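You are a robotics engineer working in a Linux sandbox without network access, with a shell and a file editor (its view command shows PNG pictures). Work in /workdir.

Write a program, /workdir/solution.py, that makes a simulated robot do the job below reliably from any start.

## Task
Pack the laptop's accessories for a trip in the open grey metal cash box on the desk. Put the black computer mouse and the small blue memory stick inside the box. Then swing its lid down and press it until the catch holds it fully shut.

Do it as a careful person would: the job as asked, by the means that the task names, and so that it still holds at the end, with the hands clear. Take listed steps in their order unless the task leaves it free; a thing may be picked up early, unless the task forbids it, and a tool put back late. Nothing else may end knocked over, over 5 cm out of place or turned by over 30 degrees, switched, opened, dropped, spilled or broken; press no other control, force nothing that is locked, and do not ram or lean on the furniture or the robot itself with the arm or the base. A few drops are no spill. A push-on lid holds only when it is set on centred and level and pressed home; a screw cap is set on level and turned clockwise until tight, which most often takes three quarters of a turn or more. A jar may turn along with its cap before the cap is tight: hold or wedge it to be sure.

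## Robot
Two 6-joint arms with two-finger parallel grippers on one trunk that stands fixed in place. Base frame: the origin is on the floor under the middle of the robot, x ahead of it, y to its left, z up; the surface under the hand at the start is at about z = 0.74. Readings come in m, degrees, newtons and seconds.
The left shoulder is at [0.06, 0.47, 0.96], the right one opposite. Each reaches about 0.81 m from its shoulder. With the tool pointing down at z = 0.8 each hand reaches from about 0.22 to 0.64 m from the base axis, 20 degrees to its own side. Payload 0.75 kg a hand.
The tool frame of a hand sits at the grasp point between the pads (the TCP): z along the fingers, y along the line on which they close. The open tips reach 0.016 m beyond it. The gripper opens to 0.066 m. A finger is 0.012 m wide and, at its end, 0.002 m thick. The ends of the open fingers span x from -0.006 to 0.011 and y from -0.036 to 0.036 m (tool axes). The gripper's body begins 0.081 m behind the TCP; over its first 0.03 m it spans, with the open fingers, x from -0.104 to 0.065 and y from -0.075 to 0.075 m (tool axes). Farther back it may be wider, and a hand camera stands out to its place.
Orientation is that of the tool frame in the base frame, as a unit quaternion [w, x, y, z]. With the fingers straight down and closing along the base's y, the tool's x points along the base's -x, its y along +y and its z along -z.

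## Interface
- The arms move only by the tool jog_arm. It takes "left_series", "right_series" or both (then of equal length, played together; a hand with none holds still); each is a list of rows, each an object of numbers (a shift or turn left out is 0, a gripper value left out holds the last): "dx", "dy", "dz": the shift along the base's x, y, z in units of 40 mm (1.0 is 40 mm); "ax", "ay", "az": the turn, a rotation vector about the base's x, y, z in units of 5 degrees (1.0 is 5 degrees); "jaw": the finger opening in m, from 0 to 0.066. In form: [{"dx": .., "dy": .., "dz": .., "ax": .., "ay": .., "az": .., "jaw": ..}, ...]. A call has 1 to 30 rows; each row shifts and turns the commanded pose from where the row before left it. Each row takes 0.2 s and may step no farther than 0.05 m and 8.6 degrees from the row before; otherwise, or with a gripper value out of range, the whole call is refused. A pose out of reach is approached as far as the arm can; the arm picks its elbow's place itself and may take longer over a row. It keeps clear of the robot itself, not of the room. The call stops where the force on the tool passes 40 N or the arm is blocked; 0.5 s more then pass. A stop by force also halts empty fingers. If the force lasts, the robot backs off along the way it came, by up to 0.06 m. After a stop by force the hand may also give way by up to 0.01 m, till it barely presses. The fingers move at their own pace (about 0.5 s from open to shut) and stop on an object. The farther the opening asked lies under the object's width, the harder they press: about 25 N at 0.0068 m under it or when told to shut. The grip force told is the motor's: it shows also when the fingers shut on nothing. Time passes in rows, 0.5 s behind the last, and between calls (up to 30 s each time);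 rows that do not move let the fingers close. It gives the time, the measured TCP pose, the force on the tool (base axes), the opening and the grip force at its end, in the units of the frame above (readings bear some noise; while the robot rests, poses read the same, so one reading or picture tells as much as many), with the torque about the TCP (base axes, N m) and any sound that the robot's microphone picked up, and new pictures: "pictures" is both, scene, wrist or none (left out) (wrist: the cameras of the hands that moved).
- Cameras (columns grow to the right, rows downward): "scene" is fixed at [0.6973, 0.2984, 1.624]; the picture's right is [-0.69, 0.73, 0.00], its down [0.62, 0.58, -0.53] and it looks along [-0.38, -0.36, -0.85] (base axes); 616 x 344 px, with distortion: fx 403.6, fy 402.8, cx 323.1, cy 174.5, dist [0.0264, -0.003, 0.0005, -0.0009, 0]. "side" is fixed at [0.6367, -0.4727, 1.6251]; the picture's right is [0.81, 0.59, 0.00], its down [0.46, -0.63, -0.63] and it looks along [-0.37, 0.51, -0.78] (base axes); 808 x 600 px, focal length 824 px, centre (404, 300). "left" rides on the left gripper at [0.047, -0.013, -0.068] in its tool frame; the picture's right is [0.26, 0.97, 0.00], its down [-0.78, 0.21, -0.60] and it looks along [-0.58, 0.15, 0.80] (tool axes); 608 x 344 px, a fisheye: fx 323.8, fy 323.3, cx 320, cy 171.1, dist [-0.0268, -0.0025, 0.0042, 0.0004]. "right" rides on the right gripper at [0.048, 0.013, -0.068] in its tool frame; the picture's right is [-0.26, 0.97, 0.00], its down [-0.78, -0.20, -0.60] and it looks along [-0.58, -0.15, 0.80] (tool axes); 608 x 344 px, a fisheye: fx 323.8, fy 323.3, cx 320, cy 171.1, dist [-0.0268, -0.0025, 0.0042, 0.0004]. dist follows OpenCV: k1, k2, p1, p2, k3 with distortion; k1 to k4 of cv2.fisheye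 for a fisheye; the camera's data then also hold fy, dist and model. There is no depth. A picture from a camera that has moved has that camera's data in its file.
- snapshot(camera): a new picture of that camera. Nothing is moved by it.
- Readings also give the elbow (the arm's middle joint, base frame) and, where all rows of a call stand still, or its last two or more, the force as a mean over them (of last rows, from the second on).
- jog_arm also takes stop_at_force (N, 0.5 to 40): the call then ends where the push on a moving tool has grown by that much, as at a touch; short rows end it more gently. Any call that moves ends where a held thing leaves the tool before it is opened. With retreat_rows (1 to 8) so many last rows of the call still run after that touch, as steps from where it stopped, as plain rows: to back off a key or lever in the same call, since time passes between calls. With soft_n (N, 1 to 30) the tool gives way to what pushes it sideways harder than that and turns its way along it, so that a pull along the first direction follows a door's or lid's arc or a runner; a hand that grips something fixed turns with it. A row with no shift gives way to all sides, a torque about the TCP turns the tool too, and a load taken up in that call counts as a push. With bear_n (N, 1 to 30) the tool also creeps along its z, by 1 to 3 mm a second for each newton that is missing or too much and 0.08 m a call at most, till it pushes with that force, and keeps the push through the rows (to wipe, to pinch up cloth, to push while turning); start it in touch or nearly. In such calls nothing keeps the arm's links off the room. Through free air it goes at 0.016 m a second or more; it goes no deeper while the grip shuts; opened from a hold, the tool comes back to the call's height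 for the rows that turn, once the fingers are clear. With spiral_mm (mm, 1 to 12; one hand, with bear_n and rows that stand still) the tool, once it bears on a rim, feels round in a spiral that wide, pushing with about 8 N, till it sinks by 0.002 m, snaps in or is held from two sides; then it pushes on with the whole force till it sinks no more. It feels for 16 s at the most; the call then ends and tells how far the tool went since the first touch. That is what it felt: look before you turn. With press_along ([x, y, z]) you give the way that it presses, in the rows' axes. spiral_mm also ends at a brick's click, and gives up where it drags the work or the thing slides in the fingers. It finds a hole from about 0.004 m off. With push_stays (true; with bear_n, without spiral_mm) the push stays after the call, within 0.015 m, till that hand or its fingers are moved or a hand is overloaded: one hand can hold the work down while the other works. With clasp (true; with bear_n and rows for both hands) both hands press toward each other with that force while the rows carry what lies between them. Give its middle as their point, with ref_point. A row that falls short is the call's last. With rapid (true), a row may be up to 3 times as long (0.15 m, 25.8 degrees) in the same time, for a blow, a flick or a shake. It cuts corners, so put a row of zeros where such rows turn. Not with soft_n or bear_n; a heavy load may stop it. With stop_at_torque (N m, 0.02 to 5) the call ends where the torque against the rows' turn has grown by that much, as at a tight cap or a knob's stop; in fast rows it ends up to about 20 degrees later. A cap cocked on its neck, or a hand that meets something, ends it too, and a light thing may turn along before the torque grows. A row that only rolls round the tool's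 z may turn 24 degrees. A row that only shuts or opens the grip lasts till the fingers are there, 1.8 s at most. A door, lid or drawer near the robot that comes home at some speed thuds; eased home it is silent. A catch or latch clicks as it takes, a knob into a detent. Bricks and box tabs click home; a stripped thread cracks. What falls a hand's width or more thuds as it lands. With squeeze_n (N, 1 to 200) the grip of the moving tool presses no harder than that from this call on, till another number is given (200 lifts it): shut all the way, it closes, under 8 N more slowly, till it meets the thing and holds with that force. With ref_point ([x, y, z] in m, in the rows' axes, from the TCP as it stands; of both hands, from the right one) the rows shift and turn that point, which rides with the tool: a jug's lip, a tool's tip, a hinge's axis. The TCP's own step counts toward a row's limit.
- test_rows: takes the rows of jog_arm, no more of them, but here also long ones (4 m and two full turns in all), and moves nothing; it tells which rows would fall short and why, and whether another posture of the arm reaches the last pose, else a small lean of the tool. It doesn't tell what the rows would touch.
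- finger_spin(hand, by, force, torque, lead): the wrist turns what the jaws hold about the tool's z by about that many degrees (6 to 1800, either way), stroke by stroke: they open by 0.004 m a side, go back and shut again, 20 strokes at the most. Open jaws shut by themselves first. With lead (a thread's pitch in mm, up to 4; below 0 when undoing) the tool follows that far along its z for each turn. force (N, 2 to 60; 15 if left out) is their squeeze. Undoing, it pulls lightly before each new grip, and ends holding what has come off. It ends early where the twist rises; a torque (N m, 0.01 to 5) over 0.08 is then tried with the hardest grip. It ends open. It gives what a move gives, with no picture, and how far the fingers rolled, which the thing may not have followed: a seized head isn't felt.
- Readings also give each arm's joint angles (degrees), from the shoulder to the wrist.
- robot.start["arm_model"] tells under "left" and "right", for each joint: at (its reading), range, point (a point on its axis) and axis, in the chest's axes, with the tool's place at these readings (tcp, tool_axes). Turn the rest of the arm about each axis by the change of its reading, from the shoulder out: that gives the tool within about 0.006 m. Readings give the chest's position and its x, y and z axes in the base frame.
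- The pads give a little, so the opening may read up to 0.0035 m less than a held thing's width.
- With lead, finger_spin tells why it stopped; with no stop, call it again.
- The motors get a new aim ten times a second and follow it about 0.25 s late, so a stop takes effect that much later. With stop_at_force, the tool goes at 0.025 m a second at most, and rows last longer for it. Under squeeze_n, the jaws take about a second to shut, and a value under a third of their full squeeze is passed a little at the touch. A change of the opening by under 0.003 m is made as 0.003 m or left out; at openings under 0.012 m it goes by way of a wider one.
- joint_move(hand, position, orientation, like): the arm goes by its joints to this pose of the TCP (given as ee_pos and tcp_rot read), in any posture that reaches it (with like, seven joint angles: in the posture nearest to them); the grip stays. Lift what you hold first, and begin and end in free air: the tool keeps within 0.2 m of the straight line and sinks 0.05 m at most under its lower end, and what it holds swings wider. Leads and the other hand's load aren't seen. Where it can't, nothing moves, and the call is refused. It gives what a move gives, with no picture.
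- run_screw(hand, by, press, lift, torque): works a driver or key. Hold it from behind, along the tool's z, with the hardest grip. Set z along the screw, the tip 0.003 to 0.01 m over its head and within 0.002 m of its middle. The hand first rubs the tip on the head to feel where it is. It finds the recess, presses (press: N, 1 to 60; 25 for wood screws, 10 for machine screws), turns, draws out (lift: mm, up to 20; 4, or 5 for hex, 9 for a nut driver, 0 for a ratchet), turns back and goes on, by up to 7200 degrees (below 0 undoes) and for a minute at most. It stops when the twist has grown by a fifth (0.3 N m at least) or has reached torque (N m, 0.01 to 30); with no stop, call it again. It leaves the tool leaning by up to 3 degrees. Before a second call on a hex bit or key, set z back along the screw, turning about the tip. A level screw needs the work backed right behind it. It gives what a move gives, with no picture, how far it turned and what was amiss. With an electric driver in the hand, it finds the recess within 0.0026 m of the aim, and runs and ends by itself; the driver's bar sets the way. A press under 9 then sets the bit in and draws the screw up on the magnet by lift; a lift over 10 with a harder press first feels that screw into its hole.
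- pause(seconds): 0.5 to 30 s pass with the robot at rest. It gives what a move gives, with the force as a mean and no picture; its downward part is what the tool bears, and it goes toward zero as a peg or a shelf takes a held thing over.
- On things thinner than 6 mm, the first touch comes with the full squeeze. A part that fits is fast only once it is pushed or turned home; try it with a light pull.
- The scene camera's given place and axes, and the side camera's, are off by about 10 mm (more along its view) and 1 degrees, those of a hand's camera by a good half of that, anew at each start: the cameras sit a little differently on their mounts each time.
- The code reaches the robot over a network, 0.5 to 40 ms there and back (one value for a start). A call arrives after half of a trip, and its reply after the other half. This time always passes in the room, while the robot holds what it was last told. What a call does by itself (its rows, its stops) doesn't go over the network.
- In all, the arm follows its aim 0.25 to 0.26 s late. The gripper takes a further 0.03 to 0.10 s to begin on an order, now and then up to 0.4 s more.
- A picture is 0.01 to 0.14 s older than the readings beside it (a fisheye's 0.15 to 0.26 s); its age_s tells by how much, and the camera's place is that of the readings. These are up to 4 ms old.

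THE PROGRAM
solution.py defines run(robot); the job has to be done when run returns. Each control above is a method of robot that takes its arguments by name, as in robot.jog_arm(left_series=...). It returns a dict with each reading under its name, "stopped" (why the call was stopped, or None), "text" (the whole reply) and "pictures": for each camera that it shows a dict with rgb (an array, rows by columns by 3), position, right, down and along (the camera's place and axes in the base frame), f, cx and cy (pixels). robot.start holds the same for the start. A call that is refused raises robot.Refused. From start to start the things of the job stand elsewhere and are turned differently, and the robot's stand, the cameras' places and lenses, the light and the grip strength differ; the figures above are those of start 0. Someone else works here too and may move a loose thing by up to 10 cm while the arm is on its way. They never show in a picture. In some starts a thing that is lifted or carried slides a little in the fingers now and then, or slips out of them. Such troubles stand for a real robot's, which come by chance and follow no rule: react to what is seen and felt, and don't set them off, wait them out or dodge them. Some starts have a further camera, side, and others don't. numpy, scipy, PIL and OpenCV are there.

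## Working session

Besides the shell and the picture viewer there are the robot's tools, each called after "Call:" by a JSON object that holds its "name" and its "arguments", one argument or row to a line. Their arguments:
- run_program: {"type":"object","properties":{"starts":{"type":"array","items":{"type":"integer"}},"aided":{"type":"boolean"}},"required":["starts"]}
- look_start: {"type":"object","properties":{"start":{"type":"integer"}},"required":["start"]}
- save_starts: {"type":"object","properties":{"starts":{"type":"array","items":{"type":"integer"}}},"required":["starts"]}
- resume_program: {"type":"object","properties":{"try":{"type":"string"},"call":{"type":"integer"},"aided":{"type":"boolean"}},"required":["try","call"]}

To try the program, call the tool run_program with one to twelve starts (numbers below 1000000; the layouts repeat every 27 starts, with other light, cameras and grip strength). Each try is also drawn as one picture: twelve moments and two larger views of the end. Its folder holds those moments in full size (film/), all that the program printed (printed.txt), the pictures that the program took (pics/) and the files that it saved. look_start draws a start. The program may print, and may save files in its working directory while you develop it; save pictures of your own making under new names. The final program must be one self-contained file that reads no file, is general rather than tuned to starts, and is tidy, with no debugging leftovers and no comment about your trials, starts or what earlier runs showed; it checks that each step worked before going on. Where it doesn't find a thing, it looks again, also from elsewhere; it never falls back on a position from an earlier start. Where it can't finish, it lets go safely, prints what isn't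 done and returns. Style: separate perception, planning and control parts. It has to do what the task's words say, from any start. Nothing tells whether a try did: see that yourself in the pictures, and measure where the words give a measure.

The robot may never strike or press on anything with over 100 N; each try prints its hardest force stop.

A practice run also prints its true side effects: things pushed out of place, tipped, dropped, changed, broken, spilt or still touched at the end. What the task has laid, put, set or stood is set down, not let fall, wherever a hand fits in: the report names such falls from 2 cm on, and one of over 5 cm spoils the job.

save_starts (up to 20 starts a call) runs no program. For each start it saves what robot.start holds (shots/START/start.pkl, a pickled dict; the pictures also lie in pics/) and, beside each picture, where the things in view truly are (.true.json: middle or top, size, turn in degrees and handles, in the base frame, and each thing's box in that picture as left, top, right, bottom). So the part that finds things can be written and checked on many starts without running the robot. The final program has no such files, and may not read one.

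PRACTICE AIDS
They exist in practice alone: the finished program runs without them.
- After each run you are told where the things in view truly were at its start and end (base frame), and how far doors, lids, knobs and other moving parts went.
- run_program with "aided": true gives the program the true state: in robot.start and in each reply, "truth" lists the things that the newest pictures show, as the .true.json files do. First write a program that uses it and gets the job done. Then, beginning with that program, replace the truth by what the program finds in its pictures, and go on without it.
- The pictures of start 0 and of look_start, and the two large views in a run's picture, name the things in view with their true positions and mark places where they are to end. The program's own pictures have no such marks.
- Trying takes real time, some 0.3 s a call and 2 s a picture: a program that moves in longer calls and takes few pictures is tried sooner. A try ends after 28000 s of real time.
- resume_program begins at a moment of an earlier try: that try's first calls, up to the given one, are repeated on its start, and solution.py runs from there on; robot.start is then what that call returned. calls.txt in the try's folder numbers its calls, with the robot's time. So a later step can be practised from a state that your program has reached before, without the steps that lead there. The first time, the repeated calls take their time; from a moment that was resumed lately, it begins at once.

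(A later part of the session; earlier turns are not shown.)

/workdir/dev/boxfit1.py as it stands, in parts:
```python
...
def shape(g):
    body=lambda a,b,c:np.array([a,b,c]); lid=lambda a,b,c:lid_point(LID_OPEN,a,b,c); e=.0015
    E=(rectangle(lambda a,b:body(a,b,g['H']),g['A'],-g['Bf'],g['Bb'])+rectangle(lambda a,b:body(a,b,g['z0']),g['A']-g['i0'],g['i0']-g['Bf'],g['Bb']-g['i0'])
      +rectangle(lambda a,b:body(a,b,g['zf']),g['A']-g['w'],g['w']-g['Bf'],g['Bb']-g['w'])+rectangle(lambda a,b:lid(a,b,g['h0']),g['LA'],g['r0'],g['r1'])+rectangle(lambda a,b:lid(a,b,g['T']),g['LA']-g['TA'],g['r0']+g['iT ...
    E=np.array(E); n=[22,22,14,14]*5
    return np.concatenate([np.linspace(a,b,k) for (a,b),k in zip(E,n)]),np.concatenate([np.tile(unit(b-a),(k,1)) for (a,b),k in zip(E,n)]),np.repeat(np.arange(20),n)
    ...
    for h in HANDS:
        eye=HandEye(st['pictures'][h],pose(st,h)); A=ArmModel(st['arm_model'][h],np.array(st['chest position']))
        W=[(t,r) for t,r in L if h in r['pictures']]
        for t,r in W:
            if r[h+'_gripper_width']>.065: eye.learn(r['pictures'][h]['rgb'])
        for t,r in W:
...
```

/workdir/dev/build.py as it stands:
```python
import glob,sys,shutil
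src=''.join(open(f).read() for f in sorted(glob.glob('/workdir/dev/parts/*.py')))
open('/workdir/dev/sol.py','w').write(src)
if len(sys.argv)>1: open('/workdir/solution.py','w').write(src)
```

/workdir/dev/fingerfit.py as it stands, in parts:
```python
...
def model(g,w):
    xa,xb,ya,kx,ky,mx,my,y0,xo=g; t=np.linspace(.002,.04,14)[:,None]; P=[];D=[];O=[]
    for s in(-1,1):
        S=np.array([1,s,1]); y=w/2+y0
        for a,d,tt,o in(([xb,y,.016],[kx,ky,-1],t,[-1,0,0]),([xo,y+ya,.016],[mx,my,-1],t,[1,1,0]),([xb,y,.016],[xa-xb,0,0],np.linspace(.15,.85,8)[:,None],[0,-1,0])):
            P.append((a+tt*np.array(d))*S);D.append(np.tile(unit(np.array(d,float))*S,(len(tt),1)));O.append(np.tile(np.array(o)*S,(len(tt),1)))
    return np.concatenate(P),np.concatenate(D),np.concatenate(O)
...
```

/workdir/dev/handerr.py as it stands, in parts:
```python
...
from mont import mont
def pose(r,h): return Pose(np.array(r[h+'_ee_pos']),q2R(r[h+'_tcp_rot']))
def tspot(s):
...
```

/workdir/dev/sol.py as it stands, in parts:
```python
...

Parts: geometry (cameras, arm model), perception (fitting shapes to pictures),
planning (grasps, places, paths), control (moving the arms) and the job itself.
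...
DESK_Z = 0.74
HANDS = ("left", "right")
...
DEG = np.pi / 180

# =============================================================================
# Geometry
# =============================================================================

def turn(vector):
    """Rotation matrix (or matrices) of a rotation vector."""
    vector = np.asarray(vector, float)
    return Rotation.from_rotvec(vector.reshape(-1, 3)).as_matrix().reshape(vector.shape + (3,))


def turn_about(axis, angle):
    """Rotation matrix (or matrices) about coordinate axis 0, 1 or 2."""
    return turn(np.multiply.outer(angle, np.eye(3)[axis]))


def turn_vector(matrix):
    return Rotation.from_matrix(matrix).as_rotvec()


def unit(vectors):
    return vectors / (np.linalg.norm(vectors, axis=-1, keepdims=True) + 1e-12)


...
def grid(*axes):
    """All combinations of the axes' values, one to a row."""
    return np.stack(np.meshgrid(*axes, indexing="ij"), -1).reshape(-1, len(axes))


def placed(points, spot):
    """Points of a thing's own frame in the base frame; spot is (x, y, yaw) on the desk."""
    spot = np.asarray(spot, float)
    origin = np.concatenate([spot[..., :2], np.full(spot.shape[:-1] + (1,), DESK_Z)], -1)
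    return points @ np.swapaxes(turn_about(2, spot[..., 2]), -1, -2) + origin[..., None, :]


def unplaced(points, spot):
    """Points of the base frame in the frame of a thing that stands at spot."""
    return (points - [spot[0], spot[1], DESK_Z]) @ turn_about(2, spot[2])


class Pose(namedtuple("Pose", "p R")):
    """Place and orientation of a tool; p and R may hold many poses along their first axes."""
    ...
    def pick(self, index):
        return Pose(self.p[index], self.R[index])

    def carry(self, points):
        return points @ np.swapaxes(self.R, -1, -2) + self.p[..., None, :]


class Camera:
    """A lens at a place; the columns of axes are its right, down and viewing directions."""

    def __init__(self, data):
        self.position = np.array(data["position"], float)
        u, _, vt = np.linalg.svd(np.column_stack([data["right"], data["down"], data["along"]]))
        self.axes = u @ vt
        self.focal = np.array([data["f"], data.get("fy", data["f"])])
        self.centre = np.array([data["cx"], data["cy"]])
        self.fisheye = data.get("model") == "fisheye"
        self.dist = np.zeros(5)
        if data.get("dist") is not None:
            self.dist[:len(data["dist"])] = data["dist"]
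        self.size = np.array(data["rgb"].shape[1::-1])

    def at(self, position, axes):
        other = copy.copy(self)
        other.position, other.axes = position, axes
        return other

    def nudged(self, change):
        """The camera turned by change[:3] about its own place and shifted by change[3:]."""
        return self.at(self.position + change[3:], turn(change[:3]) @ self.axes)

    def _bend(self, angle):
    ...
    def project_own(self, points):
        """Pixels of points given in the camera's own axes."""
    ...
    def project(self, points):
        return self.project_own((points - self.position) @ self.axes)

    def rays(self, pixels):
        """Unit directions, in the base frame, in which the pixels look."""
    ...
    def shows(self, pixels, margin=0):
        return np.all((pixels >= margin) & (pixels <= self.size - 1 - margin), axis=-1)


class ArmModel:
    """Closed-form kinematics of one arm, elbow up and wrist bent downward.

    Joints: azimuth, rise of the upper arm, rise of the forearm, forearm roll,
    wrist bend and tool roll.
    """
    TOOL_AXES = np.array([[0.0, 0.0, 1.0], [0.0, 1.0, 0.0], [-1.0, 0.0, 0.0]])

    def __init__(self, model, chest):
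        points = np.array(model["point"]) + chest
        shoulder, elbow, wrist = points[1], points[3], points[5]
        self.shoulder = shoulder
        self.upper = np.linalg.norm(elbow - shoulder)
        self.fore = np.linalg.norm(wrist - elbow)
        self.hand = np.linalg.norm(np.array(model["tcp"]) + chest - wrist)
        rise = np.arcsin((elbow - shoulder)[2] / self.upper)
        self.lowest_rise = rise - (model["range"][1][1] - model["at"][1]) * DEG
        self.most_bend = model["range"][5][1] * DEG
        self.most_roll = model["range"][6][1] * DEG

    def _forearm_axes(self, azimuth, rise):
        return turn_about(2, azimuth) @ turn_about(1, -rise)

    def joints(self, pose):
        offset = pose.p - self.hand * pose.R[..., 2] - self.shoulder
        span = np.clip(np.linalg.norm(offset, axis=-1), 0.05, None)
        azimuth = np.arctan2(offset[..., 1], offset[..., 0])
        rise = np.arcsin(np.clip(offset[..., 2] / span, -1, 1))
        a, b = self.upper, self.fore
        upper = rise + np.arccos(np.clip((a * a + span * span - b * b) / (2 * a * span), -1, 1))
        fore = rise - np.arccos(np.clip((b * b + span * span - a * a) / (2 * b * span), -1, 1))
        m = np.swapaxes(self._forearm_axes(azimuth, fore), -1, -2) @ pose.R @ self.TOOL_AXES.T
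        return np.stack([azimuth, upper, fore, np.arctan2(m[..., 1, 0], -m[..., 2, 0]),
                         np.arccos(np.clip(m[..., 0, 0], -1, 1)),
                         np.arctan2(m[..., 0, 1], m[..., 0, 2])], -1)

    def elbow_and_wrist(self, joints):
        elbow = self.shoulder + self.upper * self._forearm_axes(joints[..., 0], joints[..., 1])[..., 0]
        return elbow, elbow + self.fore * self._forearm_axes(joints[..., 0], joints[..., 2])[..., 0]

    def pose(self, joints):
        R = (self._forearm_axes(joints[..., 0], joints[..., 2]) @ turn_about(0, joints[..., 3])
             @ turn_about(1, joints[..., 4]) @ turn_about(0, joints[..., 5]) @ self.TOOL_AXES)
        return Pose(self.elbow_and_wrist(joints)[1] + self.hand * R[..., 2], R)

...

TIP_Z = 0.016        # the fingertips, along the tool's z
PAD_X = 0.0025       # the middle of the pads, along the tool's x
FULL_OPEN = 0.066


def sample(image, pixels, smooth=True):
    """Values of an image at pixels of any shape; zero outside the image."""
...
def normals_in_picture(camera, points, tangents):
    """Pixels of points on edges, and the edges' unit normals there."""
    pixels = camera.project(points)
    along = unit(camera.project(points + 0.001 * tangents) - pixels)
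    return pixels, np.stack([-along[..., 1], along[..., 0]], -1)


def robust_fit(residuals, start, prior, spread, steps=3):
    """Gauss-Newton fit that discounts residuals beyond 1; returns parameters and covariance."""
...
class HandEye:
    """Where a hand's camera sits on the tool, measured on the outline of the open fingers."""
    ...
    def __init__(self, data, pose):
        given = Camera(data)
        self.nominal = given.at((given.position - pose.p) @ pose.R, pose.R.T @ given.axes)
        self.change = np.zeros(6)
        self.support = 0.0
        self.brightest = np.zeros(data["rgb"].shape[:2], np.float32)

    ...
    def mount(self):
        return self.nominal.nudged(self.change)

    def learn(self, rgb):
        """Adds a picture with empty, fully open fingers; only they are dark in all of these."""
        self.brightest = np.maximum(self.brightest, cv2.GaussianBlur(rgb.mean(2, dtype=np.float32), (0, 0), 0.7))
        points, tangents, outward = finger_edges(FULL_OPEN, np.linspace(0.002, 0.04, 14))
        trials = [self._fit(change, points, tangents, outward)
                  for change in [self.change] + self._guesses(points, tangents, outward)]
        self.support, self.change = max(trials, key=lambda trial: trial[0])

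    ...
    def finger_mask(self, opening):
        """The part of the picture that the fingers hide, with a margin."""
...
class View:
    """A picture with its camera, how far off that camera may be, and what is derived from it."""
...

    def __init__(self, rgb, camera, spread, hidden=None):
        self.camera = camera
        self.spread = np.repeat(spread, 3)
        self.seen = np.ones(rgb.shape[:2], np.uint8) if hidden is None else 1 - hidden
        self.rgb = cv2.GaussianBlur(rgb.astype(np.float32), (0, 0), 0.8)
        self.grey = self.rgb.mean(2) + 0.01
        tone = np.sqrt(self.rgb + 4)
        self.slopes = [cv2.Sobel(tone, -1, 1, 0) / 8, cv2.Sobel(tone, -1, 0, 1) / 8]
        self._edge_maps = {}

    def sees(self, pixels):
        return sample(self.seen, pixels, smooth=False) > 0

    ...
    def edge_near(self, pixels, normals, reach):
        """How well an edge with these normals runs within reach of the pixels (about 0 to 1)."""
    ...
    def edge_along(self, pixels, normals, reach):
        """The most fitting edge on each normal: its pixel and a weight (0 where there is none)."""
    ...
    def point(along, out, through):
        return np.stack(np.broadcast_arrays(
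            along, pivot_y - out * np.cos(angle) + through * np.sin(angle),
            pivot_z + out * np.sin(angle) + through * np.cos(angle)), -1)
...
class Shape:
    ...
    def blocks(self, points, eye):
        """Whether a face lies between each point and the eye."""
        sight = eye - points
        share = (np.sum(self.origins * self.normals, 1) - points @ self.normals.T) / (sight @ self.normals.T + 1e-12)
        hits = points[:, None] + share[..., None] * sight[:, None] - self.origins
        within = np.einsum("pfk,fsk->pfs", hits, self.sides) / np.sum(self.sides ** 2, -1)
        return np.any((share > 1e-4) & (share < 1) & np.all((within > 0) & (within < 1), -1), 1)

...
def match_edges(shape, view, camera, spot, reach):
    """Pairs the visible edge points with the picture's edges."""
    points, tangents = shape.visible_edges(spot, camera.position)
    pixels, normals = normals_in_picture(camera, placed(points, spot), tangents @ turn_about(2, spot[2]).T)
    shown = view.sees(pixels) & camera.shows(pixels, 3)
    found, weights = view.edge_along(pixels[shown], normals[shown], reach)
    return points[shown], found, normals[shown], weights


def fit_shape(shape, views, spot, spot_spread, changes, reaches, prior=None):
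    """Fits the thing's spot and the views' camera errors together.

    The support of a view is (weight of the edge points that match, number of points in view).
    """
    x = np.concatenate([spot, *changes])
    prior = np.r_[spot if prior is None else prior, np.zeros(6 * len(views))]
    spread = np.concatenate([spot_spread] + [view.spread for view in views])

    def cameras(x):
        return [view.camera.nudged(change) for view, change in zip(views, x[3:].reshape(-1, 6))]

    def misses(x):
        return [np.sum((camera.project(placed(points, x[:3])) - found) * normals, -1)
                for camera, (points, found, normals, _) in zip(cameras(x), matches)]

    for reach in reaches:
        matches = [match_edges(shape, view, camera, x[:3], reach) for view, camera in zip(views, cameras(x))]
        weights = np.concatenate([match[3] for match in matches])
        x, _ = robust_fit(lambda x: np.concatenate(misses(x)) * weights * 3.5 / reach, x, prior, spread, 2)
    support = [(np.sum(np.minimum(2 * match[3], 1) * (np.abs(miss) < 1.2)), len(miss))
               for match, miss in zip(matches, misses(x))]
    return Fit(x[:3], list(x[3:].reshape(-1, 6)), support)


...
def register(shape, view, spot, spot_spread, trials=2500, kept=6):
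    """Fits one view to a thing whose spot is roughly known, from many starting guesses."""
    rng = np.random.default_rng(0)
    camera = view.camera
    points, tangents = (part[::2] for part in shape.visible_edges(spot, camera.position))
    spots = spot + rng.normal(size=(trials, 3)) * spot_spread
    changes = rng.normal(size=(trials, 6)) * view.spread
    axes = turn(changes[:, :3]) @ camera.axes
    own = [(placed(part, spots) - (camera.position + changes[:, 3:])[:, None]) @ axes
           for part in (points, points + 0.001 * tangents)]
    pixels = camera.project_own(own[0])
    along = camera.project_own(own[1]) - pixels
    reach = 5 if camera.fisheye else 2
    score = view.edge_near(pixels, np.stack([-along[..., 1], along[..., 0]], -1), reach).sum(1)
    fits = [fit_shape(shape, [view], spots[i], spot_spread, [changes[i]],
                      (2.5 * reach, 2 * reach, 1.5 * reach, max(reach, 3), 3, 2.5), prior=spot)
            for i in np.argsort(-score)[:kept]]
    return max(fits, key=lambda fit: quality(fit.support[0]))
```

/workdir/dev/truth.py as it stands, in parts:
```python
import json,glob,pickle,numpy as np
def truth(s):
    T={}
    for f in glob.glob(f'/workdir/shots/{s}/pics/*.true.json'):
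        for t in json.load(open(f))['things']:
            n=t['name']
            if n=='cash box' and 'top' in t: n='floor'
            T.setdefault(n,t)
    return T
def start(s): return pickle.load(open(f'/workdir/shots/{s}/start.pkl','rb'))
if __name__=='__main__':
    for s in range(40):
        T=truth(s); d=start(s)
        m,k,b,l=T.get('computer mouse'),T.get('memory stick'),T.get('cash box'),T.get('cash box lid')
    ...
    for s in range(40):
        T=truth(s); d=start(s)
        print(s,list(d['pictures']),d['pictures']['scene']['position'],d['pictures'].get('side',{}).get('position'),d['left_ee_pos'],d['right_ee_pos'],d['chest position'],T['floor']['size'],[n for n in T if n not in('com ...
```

View /tmp/a.png

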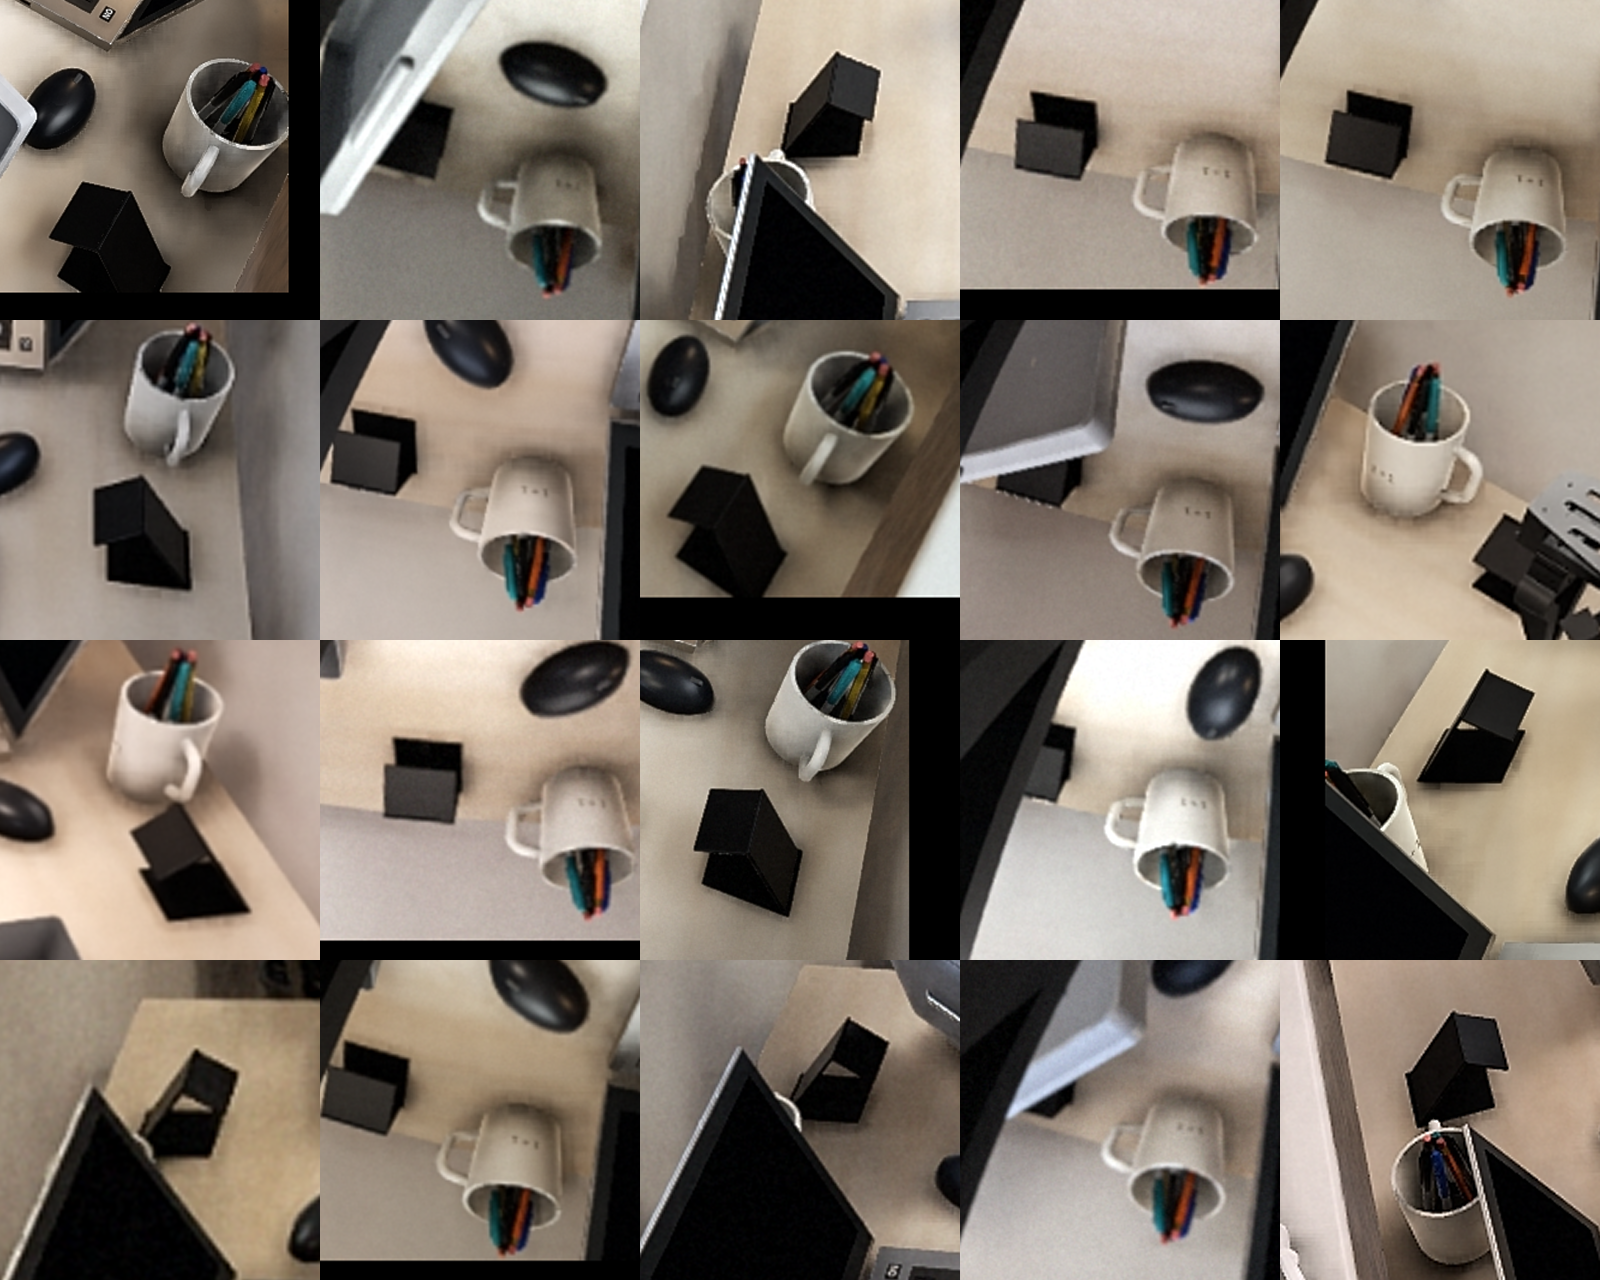

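```bash
cd /workdir/dev
python - <<'E'
import re
p='/workdir/dev/parts/10_geom.py'; s=open(p).read()
s=s.replace('''class Camera:
    """A lens at a place; the columns of axes are its right, down and viewing directions."""

    def __init__(self, data):
        self.position = np.array(data["position"], float)
''','''class Blocks(namedtuple("Blocks", "centres axes halves roundings")):
    """Rounded rectangular solids."""

    @classmethod
    def spanning(cls, point, *ranges, rounding=0.0015):
        """The block that point(a, b, c) sweeps over three ranges."""
        ranges = np.array(ranges, float)
        middle = ranges.mean(1)
        axes = np.column_stack([point(*(middle + step)) - point(*middle) for step in np.eye(3)])
        return cls(point(*middle)[None], axes[None], np.ptp(ranges, axis=1)[None] / 2, np.array([rounding]))

    @classmethod
    def joined(cls, parts):
        return cls(*map(np.concatenate, zip(*parts)))

    def at(self, spot):
        return Blocks(placed(self.centres, spot), turn_about(2, spot[2]) @ self.axes, self.halves, self.roundings)

    def distance(self, points):
        flat = points.reshape(-1, 3).T.astype(np.float32)
        nearest = np.ones(flat.shape[1], np.float32)
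        for centre, axes, half, rounding in zip(*(np.float32(part) for part in self)):
            beyond = np.abs(axes.T @ flat - (centre @ axes)[:, None]) - half[:, None]
            outside = np.sqrt(np.sum(np.maximum(beyond, 0) ** 2, 0))
            nearest = np.minimum(nearest, outside + np.minimum(beyond.max(0), 0) - rounding)
        return nearest.reshape(points.shape[:-1])

    def hide(self, points, eyes):
        """Whether a block lies between each point and its eye."""
        start = np.einsum("...ki,kij->...kj", points[..., None, :] - self.centres, self.axes)
        way = np.einsum("...i,kij->...kj", eyes - points, self.axes) + 1e-12
        reach = (self.halves + self.roundings[:, None] / 2) / np.abs(way)
        enter, leave = np.max(-start / way - reach, -1), np.min(-start / way + reach, -1)
        return np.any((enter < leave) & (leave > 0) & (enter < 1), -1)


class Camera:
    """A lens at a place; the columns of axes are its right, down and viewing directions.

    Its errors are reckoned as a turn about its pivot and a shift.
    """

    def __init__(self, data):
        self.position = self.pivot = np.array(data["position"], float)
''')
s=s.replace('''    def at(self, position, axes):
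        other = copy.copy(self)
        other.position, other.axes = position, axes
        return other

    def nudged(self, change):
        """The camera turned by change[:3] about its own place and shifted by change[3:]."""
        return self.at(self.position + change[3:], turn(change[:3]) @ self.axes)
''','''    def at(self, position, axes, pivot):
        other = copy.copy(self)
        other.position, other.axes, other.pivot = position, axes, pivot
        return other

    def nudged(self, change):
        """The camera turned by change[:3] and shifted by change[3:]; change may hold many."""
        R, pivot = turn(change[..., :3]), self.pivot + change[..., 3:]
        return self.at(pivot + R @ (self.position - self.pivot), R @ self.axes, pivot)
''')
s=s.replace('''        return self.project_own((points - self.position) @ self.axes)
''','''        position = self.position[:, None] if self.position.ndim > 1 else self.position
        return self.project_own((points - position) @ self.axes)
''')
s=s.replace('''    wrist bend and tool roll.
    """''','''    wrist bend and tool roll. The hand is truly turned by tilt, a rotation vector
    in the arm's plane of work, from where its motors read it.
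    """''')
s=s.replace('''        self.most_roll = model["range"][6][1] * DEG

''','''        self.most_roll = model["range"][6][1] * DEG
        self.tilt = np.zeros(3)

    def heading(self, position):
        offset = position - self.shoulder
        return turn_about(2, np.arctan2(offset[..., 1], offset[..., 0]))

    def _tilted(self, pose, tilt):
        heading = self.heading(pose.p)
        return Pose(pose.p, heading @ turn(tilt) @ np.swapaxes(heading, -1, -2) @ pose.R)

    def as_true(self, reading):
        return self._tilted(reading, self.tilt)

    def as_read(self, pose):
        return self._tilted(pose, -self.tilt)

''')
s=s.replace('''    def joints(self, pose):
''','''    def joints(self, pose):
        pose = self.as_read(pose)
''')
s=s.replace('''        return Pose(self.elbow_and_wrist(joints)[1] + self.hand * R[..., 2], R)''','''        return self.as_true(Pose(self.elbow_and_wrist(joints)[1] + self.hand * R[..., 2], R))''')
s=s.replace('''    """Rotation matrix (or matrices) about coordinate axis 0, 1 or 2."""
    return turn(np.multiply.outer(angle, np.eye(3)[axis]))
''','''    """Rotation matrix (or matrices) about coordinate axis 0, 1 or 2."""
    i, j = (axis + 1) % 3, (axis + 2) % 3
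    R = np.zeros(np.shape(angle) + (3, 3))
    R[..., axis, axis] = 1
    R[..., i, i] = R[..., j, j] = np.cos(angle)
    R[..., j, i] = np.sin(angle)
    R[..., i, j] = -R[..., j, i]
    return R
''')
open(p,'w').write(s)
p='/workdir/dev/parts/20_views.py'; s=open(p).read()
s=s.replace('''        self.nominal = given.at((given.position - pose.p) @ pose.R, pose.R.T @ given.axes)
''','''        position = (given.position - pose.p) @ pose.R
        self.nominal = given.at(position, pose.R.T @ given.axes, position)
''')
s=s.replace('''    def learn(self, rgb):''','''    def camera(self, pose):
        return self.mount.at(pose.p + pose.R @ self.mount.position, pose.R @ self.mount.axes, pose.p)

    def learn(self, rgb):''')
s=s.replace('''        self.camera = camera
        self.spread = np.repeat(spread, 3)
''','''        self.source, self.camera = source, camera
        self.spread = np.repeat(spread, 3)
''').replace("def __init__(self, rgb, camera, spread, hidden=None):","def __init__(self, source, rgb, camera, spread, hidden):").replace('''np.ones(rgb.shape[:2], np.uint8) if hidden is None else 1 - hidden''','1 - hidden')
s=s.replace('''TIP_Z = 0.016        # the fingertips, along the tool's z
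PAD_X = 0.0025       # the middle of the pads, along the tool's x
FULL_OPEN = 0.066


''','\n')
s=s.replace("# =============================================================================\n\n\ndef sample","# =============================================================================\n\ndef sample")
open(p,'w').write(s)
E
cat > parts/15_models.py <<'E'


# =============================================================================
# Models of the hand and of the things on the desk
# =============================================================================

TIP = np.array([0.0025, 0.0, 0.016])  # the point between the fingertips, in the tool frame
FULL_OPEN = 0.066
# Spheres (x, y, z, radius) in the tool frame; a finger's y counts from its inner face.
FINGER = np.array([[0.0027, 0.001, 0.012, 0.004], [0.001, 0.005, 0.000, 0.008], [0.0, 0.009, -0.016, 0.012],
                   [-0.002, 0.014, -0.036, 0.018], [-0.003, 0.016, -0.062, 0.023]])
PALM = np.array([[x, y, -0.100, 0.021] for x in (-0.017, 0.017) for y in (-0.057, -0.02, 0.02, 0.057)]
                + [[0.047, 0, -0.076, 0.026], [-0.081, 0, -0.103, 0.028], [-0.081, 0, -0.126, 0.028],
                   [-0.045, 0, -0.125, 0.025], [0, 0, -0.15, 0.042], [0, 0, -0.2, 0.04]])

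BOX_HALF_LENGTH, BOX_FRONT, BOX_BACK = 0.1237, -0.0843, 0.0812  # box frame: x along the hinge, y toward it
BOX_RIM, BOX_FLOOR = 0.053, 0.004
LID_OPEN, LID_LENGTH, LID_THICK = 105 * DEG, 0.1683, 0.0212


def hand_spheres(opening):
    """The spheres of a hand, the two fingertips first."""
    finger = FINGER + [0, opening / 2, 0, 0]
    return np.concatenate([np.stack([finger, finger * [1, -1, 1, 1]], 1).reshape(-1, 4), PALM])


def arm_spheres(model, joints, spheres):
    """Centres and radii of the given spheres of the tool frame and of the forearm."""
    elbow, wrist = model.elbow_and_wrist(joints)
    forearm = wrist[..., None, :] + np.linspace(0.17, 1, 6)[:, None] * (elbow - wrist)[..., None, :]
    return (np.concatenate([model.pose(joints).carry(spheres[:, :3]), forearm], -2),
            np.r_[spheres[:, 3], [0.038] * 6])


def upright(x, y, z):
    return np.stack(np.broadcast_arrays(x, y, z), -1)


def hinged(pivot_y, pivot_z, angle):
    """Maps (along the hinge, out from it, through the leaf) of a lid into its thing's frame."""
    return lambda along, out, through: upright(along, pivot_y - out * np.cos(angle) + through * np.sin(angle),
                                               pivot_z + out * np.sin(angle) + through * np.cos(angle))


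def box_lid(angle):
    return hinged(0.086, 0.054, angle)


def rectangle(point, half, low, high, level, trim=0.012):
    """The four sides, short of their corners, of a rectangle mapped by point(a, b, level)."""
    return ([(point(-half + trim, b, level), point(half - trim, b, level)) for b in (low, high)]
            + [(point(a, low + trim, level), point(a, high - trim, level)) for a in (-half, half)])


def tray(point, half, low, high, bottom, rim, inset=0.002):
    """The bottom and the four walls of a tray mapped by point(a, b, c), just within its edges."""
    half, low, high = half - inset, low + inset, high - inset
    bottom, rim = np.array([bottom, rim]) + np.sign(rim - bottom) * inset * np.array([1, -1])
    return ([Blocks.spanning(point, (a, a), (low, high), (bottom, rim)) for a in (-half, half)]
            + [Blocks.spanning(point, (-half, half), (b, b), (bottom, rim)) for b in (low, high)]
            + [Blocks.spanning(point, (-half, half), (low, high), (bottom, bottom))])


class Shape:
    """A thing that is known by its edges: points on them, what hides them and what must not be touched."""

    def __init__(self, name, edges, hiding, bulk, footprint, spacing=0.011):
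        points, tangents = [], []
        for start, end in np.array(edges, float):
            count = int(np.linalg.norm(end - start) / spacing) + 1
            points.append(start + np.outer((np.arange(count) + 0.5) / count, end - start))
            tangents.append(np.tile(unit(end - start), (count, 1)))
        self.name, self.points, self.tangents = name, np.concatenate(points), np.concatenate(tangents)
        self.hiding, self.bulk = Blocks.joined(hiding), Blocks.joined(bulk)
        self.footprint = grid([-1, 1], [-1, 1], [0]) * [*footprint, 0]

    def visible_edges(self, spot, eye):
        """Points and tangents, in the thing's own frame, that can be seen from the eye."""
        free = ~self.hiding.hide(self.points, unplaced(eye, spot))
        return self.points[free], self.tangents[free]


def box_shape(angle):
    half, lid = BOX_HALF_LENGTH, box_lid(angle)
    edges = (rectangle(upright, half, BOX_FRONT, BOX_BACK, BOX_RIM)
             + rectangle(upright, half - 0.001, BOX_FRONT + 0.001, BOX_BACK - 0.001, 0.004)
             + rectangle(lid, half - 0.0018, 0.0024, LID_LENGTH, LID_THICK))
    if angle > 0:
        edges += rectangle(lid, half, 0.0024, LID_LENGTH, -0.001)
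        edges += rectangle(upright, half - 0.0053, BOX_FRONT + 0.0053, BOX_BACK - 0.0053, 0.003)
    body = tray(upright, half, BOX_FRONT, BOX_BACK, -0.001, BOX_RIM, 0.0025)
    slab = Blocks.spanning(lid, (-half, half), (0, LID_LENGTH + 0.003), (0, LID_THICK))
    handle = Blocks.spanning(lid, (-0.05, 0.05), (0.08, 0.09), (LID_THICK, 0.038))
    return Shape("cash box", edges, body + tray(lid, half, 0.0024, LID_LENGTH, LID_THICK, -0.002, 0.003),
                 body[:4] + [slab, handle], (half, BOX_BACK))


def laptop_shape():
    half, depth, top, screen = 0.172, 0.12, 0.016, hinged(0.121, 0.021, 113 * DEG)
    edges = (rectangle(upright, half, -depth, depth, top) + rectangle(upright, 0.15, -0.037, 0.083, top)
             + rectangle(upright, 0.05, -0.111, -0.051, top) + rectangle(screen, half, 0, 0.24, 0)[1:])
    leaf = Blocks.spanning(screen, (0.003 - half, half - 0.003), (0, 0.237), (0.002, 0.002))
    bulk = [Blocks.spanning(upright, (-half, half), (-depth, depth), (0, top), rounding=0.002),
            Blocks.spanning(screen, (-half, half), (0, 0.24), (0, 0.006), rounding=0.008)]
    return Shape("laptop", edges, [leaf], bulk, (half, depth), spacing=0.016)


def mug_shape():
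    radius, rim = 0.043, 0.095
    around = np.linspace(0, 2 * np.pi, 25)
    ring = upright(radius * np.cos(around), radius * np.sin(around), rim)
    pens = Blocks.spanning(upright, (0, 0), (0, 0), (0.02, 0.135), rounding=0.035)
    cup = Blocks.spanning(upright, (-0.012, 0.012), (-0.012, 0.012), (0, 0.065), rounding=0.042)
    return Shape("mug", list(zip(ring, ring[1:])), [Blocks.spanning(upright, (-0.02, 0.02), (-0.02, 0.02), (0, 0.08))],
                 [pens, cup], (0.03, 0.03), spacing=0.012)


def stand_shape():
    half, profile = 0.035, [(-0.04, 0.002), (0.05, 0.002), (-0.005, 0.086), (-0.052, 0.075)]
    edges = [(upright(-half, *corner), upright(half, *corner)) for corner in profile]
    plates = []
    for start, end in zip(profile, profile[1:]):
        edges += [(upright(side, *start), upright(side, *end)) for side in (-half, half)]
        run, rise = np.subtract(end, start)
        plates.append(Blocks.spanning(hinged(*start, np.arctan2(rise, -run)), (0.003 - half, half - 0.003),
                                      (0.003, np.hypot(run, rise) - 0.003), (0, 0)))
    bulk = Blocks.spanning(upright, (-half, half), (-0.05, 0.05), (0, 0.086), rounding=0.005)
    return Shape("phone stand", edges, plates, [bulk], (half, 0.04))


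OPEN_BOX, SHUT_BOX = box_shape(LID_OPEN), box_shape(0.0)
BYSTANDERS = (laptop_shape(), stand_shape(), mug_shape())
E
cat > parts/22_shapes.py <<'E'


# =============================================================================
# Perception: things with sharp edges
# =============================================================================

Fit = namedtuple("Fit", "spot changes supports")


def match_edges(shape, view, camera, spot, reach):
    """Pairs the visible edge points with the picture's edges."""
    points, tangents = shape.visible_edges(spot, camera.position)
    pixels, normals = normals_in_picture(camera, placed(points, spot), tangents @ turn_about(2, spot[2]).T)
    shown = view.sees(pixels) & camera.shows(pixels, 3)
    found, weights = view.edge_along(pixels[shown], normals[shown], reach)
    return points[shown], found, normals[shown], weights


def fit_shape(shape, views, spot, spot_spread, changes, reaches, prior=None):
    """Fits the thing's spot and the views' camera errors together.

    A view's support is the share of its edge points that match, less where few are in view.
    """
    x = np.concatenate([spot, *changes])
    prior = np.r_[spot if prior is None else prior, np.zeros(6 * len(views))]
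    spread = np.concatenate([spot_spread] + [view.spread for view in views])

    def cameras(x):
        return [view.camera.nudged(change) for view, change in zip(views, x[3:].reshape(-1, 6))]

    def misses(x):
        return [np.sum((camera.project(placed(points, x[:3])) - found) * normals, -1)
                for camera, (points, found, normals, _) in zip(cameras(x), matches)]

    for reach in reaches:
        matches = [match_edges(shape, view, camera, x[:3], reach) for view, camera in zip(views, cameras(x))]
        weights = np.concatenate([match[3] for match in matches])
        x, _ = robust_fit(lambda x: np.concatenate(misses(x)) * weights * 3.5 / reach, x, prior, spread, 2)
    supports = [np.sum(np.minimum(2 * match[3], 1) * (np.abs(miss) < 1.2)) / (len(miss) + len(shape.points) / 10)
                for match, miss in zip(matches, misses(x))]
    return Fit(x[:3], list(x[3:].reshape(-1, 6)), np.array(supports))


def edge_scores(view, camera, points, tangents, spots, reach):
    """How many of the edge points have a fitting edge near them, for each of many spots."""
    pixels = camera.project(placed(points, spots))
    along = camera.project(placed(points + 0.001 * tangents, spots)) - pixels
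    return view.edge_near(pixels, np.stack([-along[..., 1], along[..., 0]], -1), reach).sum(-1)


def register(shape, view, spot, spot_spread, trials=2500, kept=5):
    """Fits one view to a thing whose spot is roughly known, from many starting guesses."""
    rng = np.random.default_rng(0)
    points, tangents = (part[::2] for part in shape.visible_edges(spot, view.camera.position))
    spots = spot + rng.normal(size=(trials, 3)) * spot_spread
    changes = rng.normal(size=(trials, 6)) * view.spread
    reach = 5 if view.camera.fisheye else 2
    score = edge_scores(view, view.camera.nudged(changes), points, tangents, spots, reach)
    fits = [fit_shape(shape, [view], spots[i], spot_spread, [changes[i]],
                      (2.5 * reach, 2 * reach, 1.5 * reach, max(reach, 3), 3, 2.5), prior=spot)
            for i in np.argsort(-score)[:kept]]
    return max(fits, key=lambda fit: fit.supports[0])
E
cat > parts/40_plan.py <<'E'


# =============================================================================
# Planning
# =============================================================================

DOWN = np.diag([-1.0, 1.0, -1.0])  # fingers down, closing along y
PLATFORM = Blocks.spanning(upright, (-0.4, 0.16), (-0.65, 0.65), (0.75, 0.83))  # what the arms stand on
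UNKNOWN_DESK = Blocks.spanning(upright, (0.16, 0.9), (-0.8, 0.8), (DESK_Z, DESK_Z + 0.26))


class Room:
    """Rates postures of one arm by their distance from obstacles and from the arm's limits."""
    HOPELESS = 100.0

    def __init__(self, model, blocks, spheres):
        self.model, self.blocks, self.spheres = model, blocks, spheres

    def clearance(self, joints):
        centres, radii = arm_spheres(self.model, joints, self.spheres)
        aloft = np.r_[len(FINGER):2 * len(FINGER) + len(PALM)]
        return np.minimum(np.min(self.blocks.distance(centres) - radii, -1),
                          np.min(centres[..., aloft, 2] - radii[aloft] - DESK_Z, -1) + 0.01)

    def cost(self, joints, wary=0.007):
        slack = self.model.slack(joints)
        cost = np.full(slack.shape, self.HOPELESS)
        within = slack > 1.0 * DEG
        clearance = self.clearance(joints[within])
        cost[within] = 2.5 * np.exp(-slack[within] / (4 * DEG)) + 3 * np.exp(np.minimum(-clearance / wary, 4))
        return cost


def plan_path(room, start, goal, loaded):
    """Joint angles along a smooth path that keeps clear; a load is carried low. None if there is none."""
    rng = np.random.default_rng(0)
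    t = np.linspace(0, 1, 30)[:, None]
    bends = np.hstack([4 * t * (1 - t) ** 3, 6 * t ** 2 * (1 - t) ** 2, 4 * t ** 3 * (1 - t)])
    straight = start + t * (goal - start)
    least = min(0.008, np.min(room.clearance(np.array([start, goal]))) - 0.003)

    def rate(paths):
        steps = np.linalg.norm(np.diff(paths, axis=1) * [0.5, 0.4, 0.3, 0.05, 0.1, 0.03], axis=-1)
        clearance, slack = room.clearance(paths), room.model.slack(paths)
        burden = 1 + 25 * np.exp(np.minimum(-clearance / 0.012, 2)) + 5 * np.exp(np.minimum(-slack / (3 * DEG), 2))
        if loaded:
            burden += 12 * (room.model.pose(paths).p[..., 2] - DESK_Z)
        faults = np.maximum(least - clearance, 0) * 300 + np.maximum(-slack[:, 1:-1], 0).max(1, keepdims=True) * 3
        return np.sum(steps * (burden[:, 1:] + burden[:, :-1]) / 2, 1) + faults.sum(1), faults.sum(1) == 0

    size = np.clip(np.abs(goal - start)[:3].max() * 2, 0.2, 1)
    mean, spread = np.zeros((3, 6)), np.tile([0.25, 0.35, 0.35, 0.15, 0.3, 0.3], (3, 1)) * size
    best = mean
    for _ in range(9):
        offsets = mean + spread * rng.normal(size=(110, 3, 6))
        offsets[0], offsets[1] = best, mean
        costs, clear = rate(straight + bends @ offsets)
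        order = np.argsort(costs)
        best, elite = offsets[order[0]], offsets[order[:14]]
        mean, spread = elite.mean(0), 0.35 * spread + 0.75 * elite.std(0)
    return straight + bends @ best if clear[order[0]] else None


def plan_look(room, eye, joints_now, target, distance, earlier=()):
    """Joint angles from which the hand camera sees the target, from another side than earlier; or None."""
    sights = unit(np.c_[grid(*[np.arange(-0.9, 0.91, 0.15)] * 2), -np.ones(13 * 13)])
    ray = eye.nominal.rays(eye.nominal.centre - [0, 70])
    swing = np.cross(DOWN @ ray, sights)
    aimed = turn(unit(swing) * np.arccos(sights @ DOWN @ ray)[:, None]) @ DOWN
    rolls = np.arange(0, 360, 20) * DEG
    R = (turn(sights[:, None] * rolls[:, None]) @ aimed[:, None]).reshape(-1, 3, 3)
    sights = np.repeat(sights, len(rolls), 0)
    eyes = target - distance * sights
    joints = room.model.joints(Pose(eyes - R @ eye.nominal.position, R))
    cost = (room.cost(joints, wary=0.015) + 2 * (1 + sights[:, 2]) + 2 * (1 + R[:, 2, 2])
            + 0.15 * np.abs(joints - joints_now).sum(1))
    if room.blocks.distance(target) > 0:
        cost += 3 * room.blocks.hide(np.broadcast_to(target, eyes.shape), eyes)
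    for position in earlier:
        cost += 2 * np.exp(-np.sum((eyes - position) ** 2, 1) / 0.1 ** 2)
    best = np.argmin(cost)
    return joints[best] if cost[best] < 8 else None
E
cat > parts/50_control.py <<'E'


# =============================================================================
# Control
# =============================================================================

class Trouble(Exception):
    """A step did not work out."""


Shot = namedtuple("Shot", "source rgb readings openings")


class Arm:
    """One arm: what it was told, what it reads, and its moves."""
    STEP, SWING = 0.028, 6 * DEG

    def __init__(self, robot, name):
        self.robot, self.name = robot, name
        self.model = ArmModel(robot.start["arm_model"][name], np.array(robot.start["chest position"]))
        self.read(robot.start)
        self.command = self.reading
        self.eye = HandEye(robot.start["pictures"][name], self.reading)
        self.heard = []

    def read(self, reply):
        w, x, y, z = reply[self.name + "_tcp_rot"]
        self.reading = Pose(np.array(reply[self.name + "_ee_pos"]), Rotation.from_quat([x, y, z, w]).as_matrix())
        self.opening = reply[self.name + "_gripper_width"]

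    @property
    def pose(self):
        return self.model.as_true(self.reading)

    @property
    def joints(self):
        return self.model.joints(self.pose)

    def _send(self, rows):
        for first in range(0, len(rows), 30):
            reply = self.robot.jog_arm(**{self.name + "_series": rows[first:first + 30]})
            self.read(reply)
            self.heard.append(str(reply.get("heard")))
            if reply["stopped"]:
                self.command = self.reading
                raise Trouble(f"the {self.name} arm was stopped: {reply['stopped']}")

    def _run(self, commands, rest=0):
        """Sends commanded poses, one to a row, and then rows of rest."""
        rows = []
        for command in commands:
            step = np.r_[(command.p - self.command.p) / 0.04, turn_vector(command.R @ self.command.R.T) / (5 * DEG)]
            rows.append(dict(zip(("dx", "dy", "dz", "ax", "ay", "az"), step.tolist())))
            self.command = command
        self._send(rows + [{"dx": 0.0}] * rest)

    def follow(self, path, pace=1.0):
        """Runs along a path of joint angles, easing in and out."""
        fine = ndimage.zoom(path, (8, 1), order=1, mode="nearest")
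        poses = self.model.as_read(self.model.pose(fine))
        fading = np.linspace(1, 0, len(fine))[:, None]
        poses = Pose(poses.p + fading * (self.command.p - poses.p[0]),
                     turn(fading * turn_vector(self.command.R @ poses.R[0].T)) @ poses.R)
        swings = np.linalg.norm(turn_vector(poses.R[1:] @ np.swapaxes(poses.R[:-1], 1, 2)), axis=1)
        shifts = np.linalg.norm(np.diff(poses.p, axis=0), axis=1)
        progress = np.r_[0, np.cumsum(np.maximum(shifts / self.STEP, swings / self.SWING))] / pace
        count = int(progress[-1]) + 4
        speeds = np.minimum(np.minimum(np.arange(1, count + 1), np.arange(count, 0, -1)), 3)
        marks = np.searchsorted(progress, np.cumsum(speeds) / speeds.sum() * progress[-1] - 1e-9)
        self._run([poses.pick(min(mark, len(fine) - 1)) for mark in marks], rest=1)

    def shift(self, shift, swing=(0, 0, 0), step=0.012):
        """Shifts and turns the command along a straight line."""
        count = int(max(np.linalg.norm(shift) / step, np.linalg.norm(swing) / (4 * DEG))) + 1
        p, R = self.command
        self._run([Pose(p + share * shift, turn(share * np.array(swing)) @ R)
                   for share in np.arange(1, count + 1) / count])

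    def grip(self, opening):
        self._send([{"jaw": float(opening)}, {"dx": 0.0}])


class Rig:
    """Both arms and all cameras."""

    def __init__(self, robot):
        self.robot = robot
        self.arms = {name: Arm(robot, name) for name in HANDS}
        self.fixed = {name: Camera(data) for name, data in robot.start["pictures"].items() if name not in HANDS}
        self.spreads = {name: (0.8 * DEG, 0.010) for name in self.fixed} | dict.fromkeys(HANDS, (2.8 * DEG, 0.005))

    def other(self, arm):
        return self.arms[HANDS[1 - HANDS.index(arm.name)]]

    def shot(self, source, pictures=None):
        pictures = pictures or self.robot.snapshot(camera=source)["pictures"]
        return Shot(source, pictures[source]["rgb"], {name: arm.reading for name, arm in self.arms.items()},
                    {name: arm.opening for name, arm in self.arms.items()})

    def view(self, shot):
        """The shot with what is known by now about its camera, and with the robot itself masked out."""
        if shot.source in HANDS:
            arm = self.arms[shot.source]
            camera = arm.eye.camera(arm.model.as_true(shot.readings[arm.name]))
            hidden = arm.eye.finger_mask(shot.openings[arm.name])
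        else:
            camera, hidden = self.fixed[shot.source], np.zeros(shot.rgb.shape[:2], np.uint8)
        for name, arm in self.arms.items():
            if name != shot.source:
                joints = arm.model.joints(arm.model.as_true(shot.readings[name]))
                centres, radii = arm_spheres(arm.model, joints, hand_spheres(shot.openings[name]))
                upper_arm = np.linspace(centres[-1], arm.model.shoulder, 8)
                mask_spheres(hidden, camera, np.r_[centres, upper_arm], np.r_[radii, [0.05] * 8] + 0.012)
        return View(shot.source, shot.rgb, camera, self.spreads[shot.source], hidden)
E
cat >> parts/20_views.py <<'E'


def mask_spheres(mask, camera, centres, radii):
    """Marks where the camera sees these spheres."""
    for centre, radius in zip(centres, radii):
        depth = (centre - camera.position) @ camera.axes[:, 2]
        if depth > radius:
            pixel = np.round(camera.project(centre)).astype(int).tolist()
            cv2.circle(mask, pixel, int(camera.focal[0] * radius / depth), 1, -1)
E
sed -i 's/TIP_Z/TIP[2]/g' parts/20_views.py
python build.py; python - <<'E'
import sys; sys.path.insert(0,'/workdir/dev')
from sol import *
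from truth import *
import time
class R: pass
r=R(); r.start=start(0); rig=Rig(r)
for h,targets in (('left',[(.5,.27),(.55,.1),(.3,.12),(.42,-.1)]),('right',[(.42,-.22),(.5,-.08),(.33,-.03)])):
    a=rig.arms[h]; room=Room(a.model,Blocks.joined([PLATFORM,UNKNOWN_DESK]),hand_spheres(.066)); j=a.joints
    for t in targets:
        t0=time.time(); k=plan_look(room,a.eye,j,np.r_[t,.76],.43)
        if k is None: print(h,t,None); continue
        P=a.model.pose(k); t1=time.time(); path=plan_path(room,j,k,False)
        print(h,t,P.p.round(3),P.R[:,2].round(2),(k/DEG).round(),path is not None,round(t1-t0,2),round(time.time()-t1,2)); j=k
E
```

```text
left (0.5, 0.27) [0.414 0.23  1.095] [-0.05 -0.1  -0.99] [-31.  64.  11.  -7. 101. -53.] True 0.01 0.08
left (0.55, 0.1) [0.423 0.151 1.081] [ 0.   -0.22 -0.98] [-37.  58.  11. -10.  93. -33.] True 0.0 0.07
left (0.3, 0.12) [0.265 0.169 1.103] [-0.27 -0.09 -0.96] [-48.  74.   8. -15. 104. -27.] True 0.01 0.07
left (0.42, -0.1) [0.344 0.036 1.072] [-0.14 -0.31 -0.94] [-50.  51.  12. -18.  93. -22.] True 0.0 0.08
right (0.42, -0.22) [ 0.334 -0.181  1.096] [-0.05  0.1  -0.99] [43. 72.  8.  6. 97. 64.] True 0.01 0.08
right (0.5, -0.08) [ 0.37  -0.09   1.084] [ 0.06  0.23 -0.97] [48. 60. 10.  6. 88. 65.] True 0.0 0.07
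right (0.33, -0.03) [ 0.244 -0.04   1.098] [-0.06  0.23 -0.97] [63. 63. 11.  9. 91. 81.] True 0.0 0.08
```

```bash
cd /workdir/dev; cat > harness.py <<'E'
import pickle
class Logged:
    """Records all replies (dev only)."""
    def __init__(s,robot,hide=()):
        s._r=robot; s.Refused=robot.Refused; s.start=dict(robot.start)
        s.start['pictures']={k:v for k,v in robot.start['pictures'].items() if k not in hide}
        s.log=[('start',{},s.start)]
    def __getattr__(s,n):
        def call(**kw):
            r=getattr(s._r,n)(**kw); s.log.append((n,kw,r)); return r
        return call
    def save(s): pickle.dump(s.log,open('log.pkl','wb'))
class End(BaseException): pass
class Replay:
    class Refused(Exception): pass
    def __init__(s,path,hide=()):
        s.log=pickle.load(open(path,'rb')); s.start=dict(s.log[0][2]); s.i=0
        s.start['pictures']={k:v for k,v in s.start['pictures'].items() if k not in hide}
    def __getattr__(s,n):
        def call(**kw):
            s.i+=1
            if s.i>=len(s.log): raise End()
            m,k,r=s.log[s.i]
            if m!=n or k.get('camera')!=kw.get('camera'): raise End(f'diverged at {s.i}')
            return r
        return call
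E
cat > ../solution.py <<'E'
import sys
sys.path.insert(0,'/workdir/dev')
from sol import *
from harness import Logged
def run(robot):
    robot=Logged(robot); rig=Rig(robot); shots=[rig.shot(n,robot.start['pictures']) for n in robot.start['pictures']]
    B=Blocks.joined([PLATFORM,UNKNOWN_DESK])
    def go(a,k):
        a.follow(plan_path(Room(a.model,B,hand_spheres(.066)),a.joints,k,False))
    def park(a):
        go(a,a.model.joints(Pose(np.array([.28,a.model.shoulder[1],1.1]),DOWN)))
    try:
        park(rig.arms['right'])
        for h,targets in (('left',[(.42,-.1),(.3,.12),(.58,.08),(.5,.27)]),('right',[(.42,-.22),(.55,-.08),(.35,-.05)])):
            a=rig.arms[h]
            for t in targets:
                go(a,plan_look(Room(a.model,B,hand_spheres(.066)),a.eye,a.joints,np.r_[t,.76],.43)); shots.append(rig.shot(h))
            park(a)
        shots+=[rig.shot(n) for n in rig.fixed]
    finally:
        robot.save(); pickle.dump(shots,open('shots.pkl','wb'))
import pickle
E
```

```text
(no output)
```

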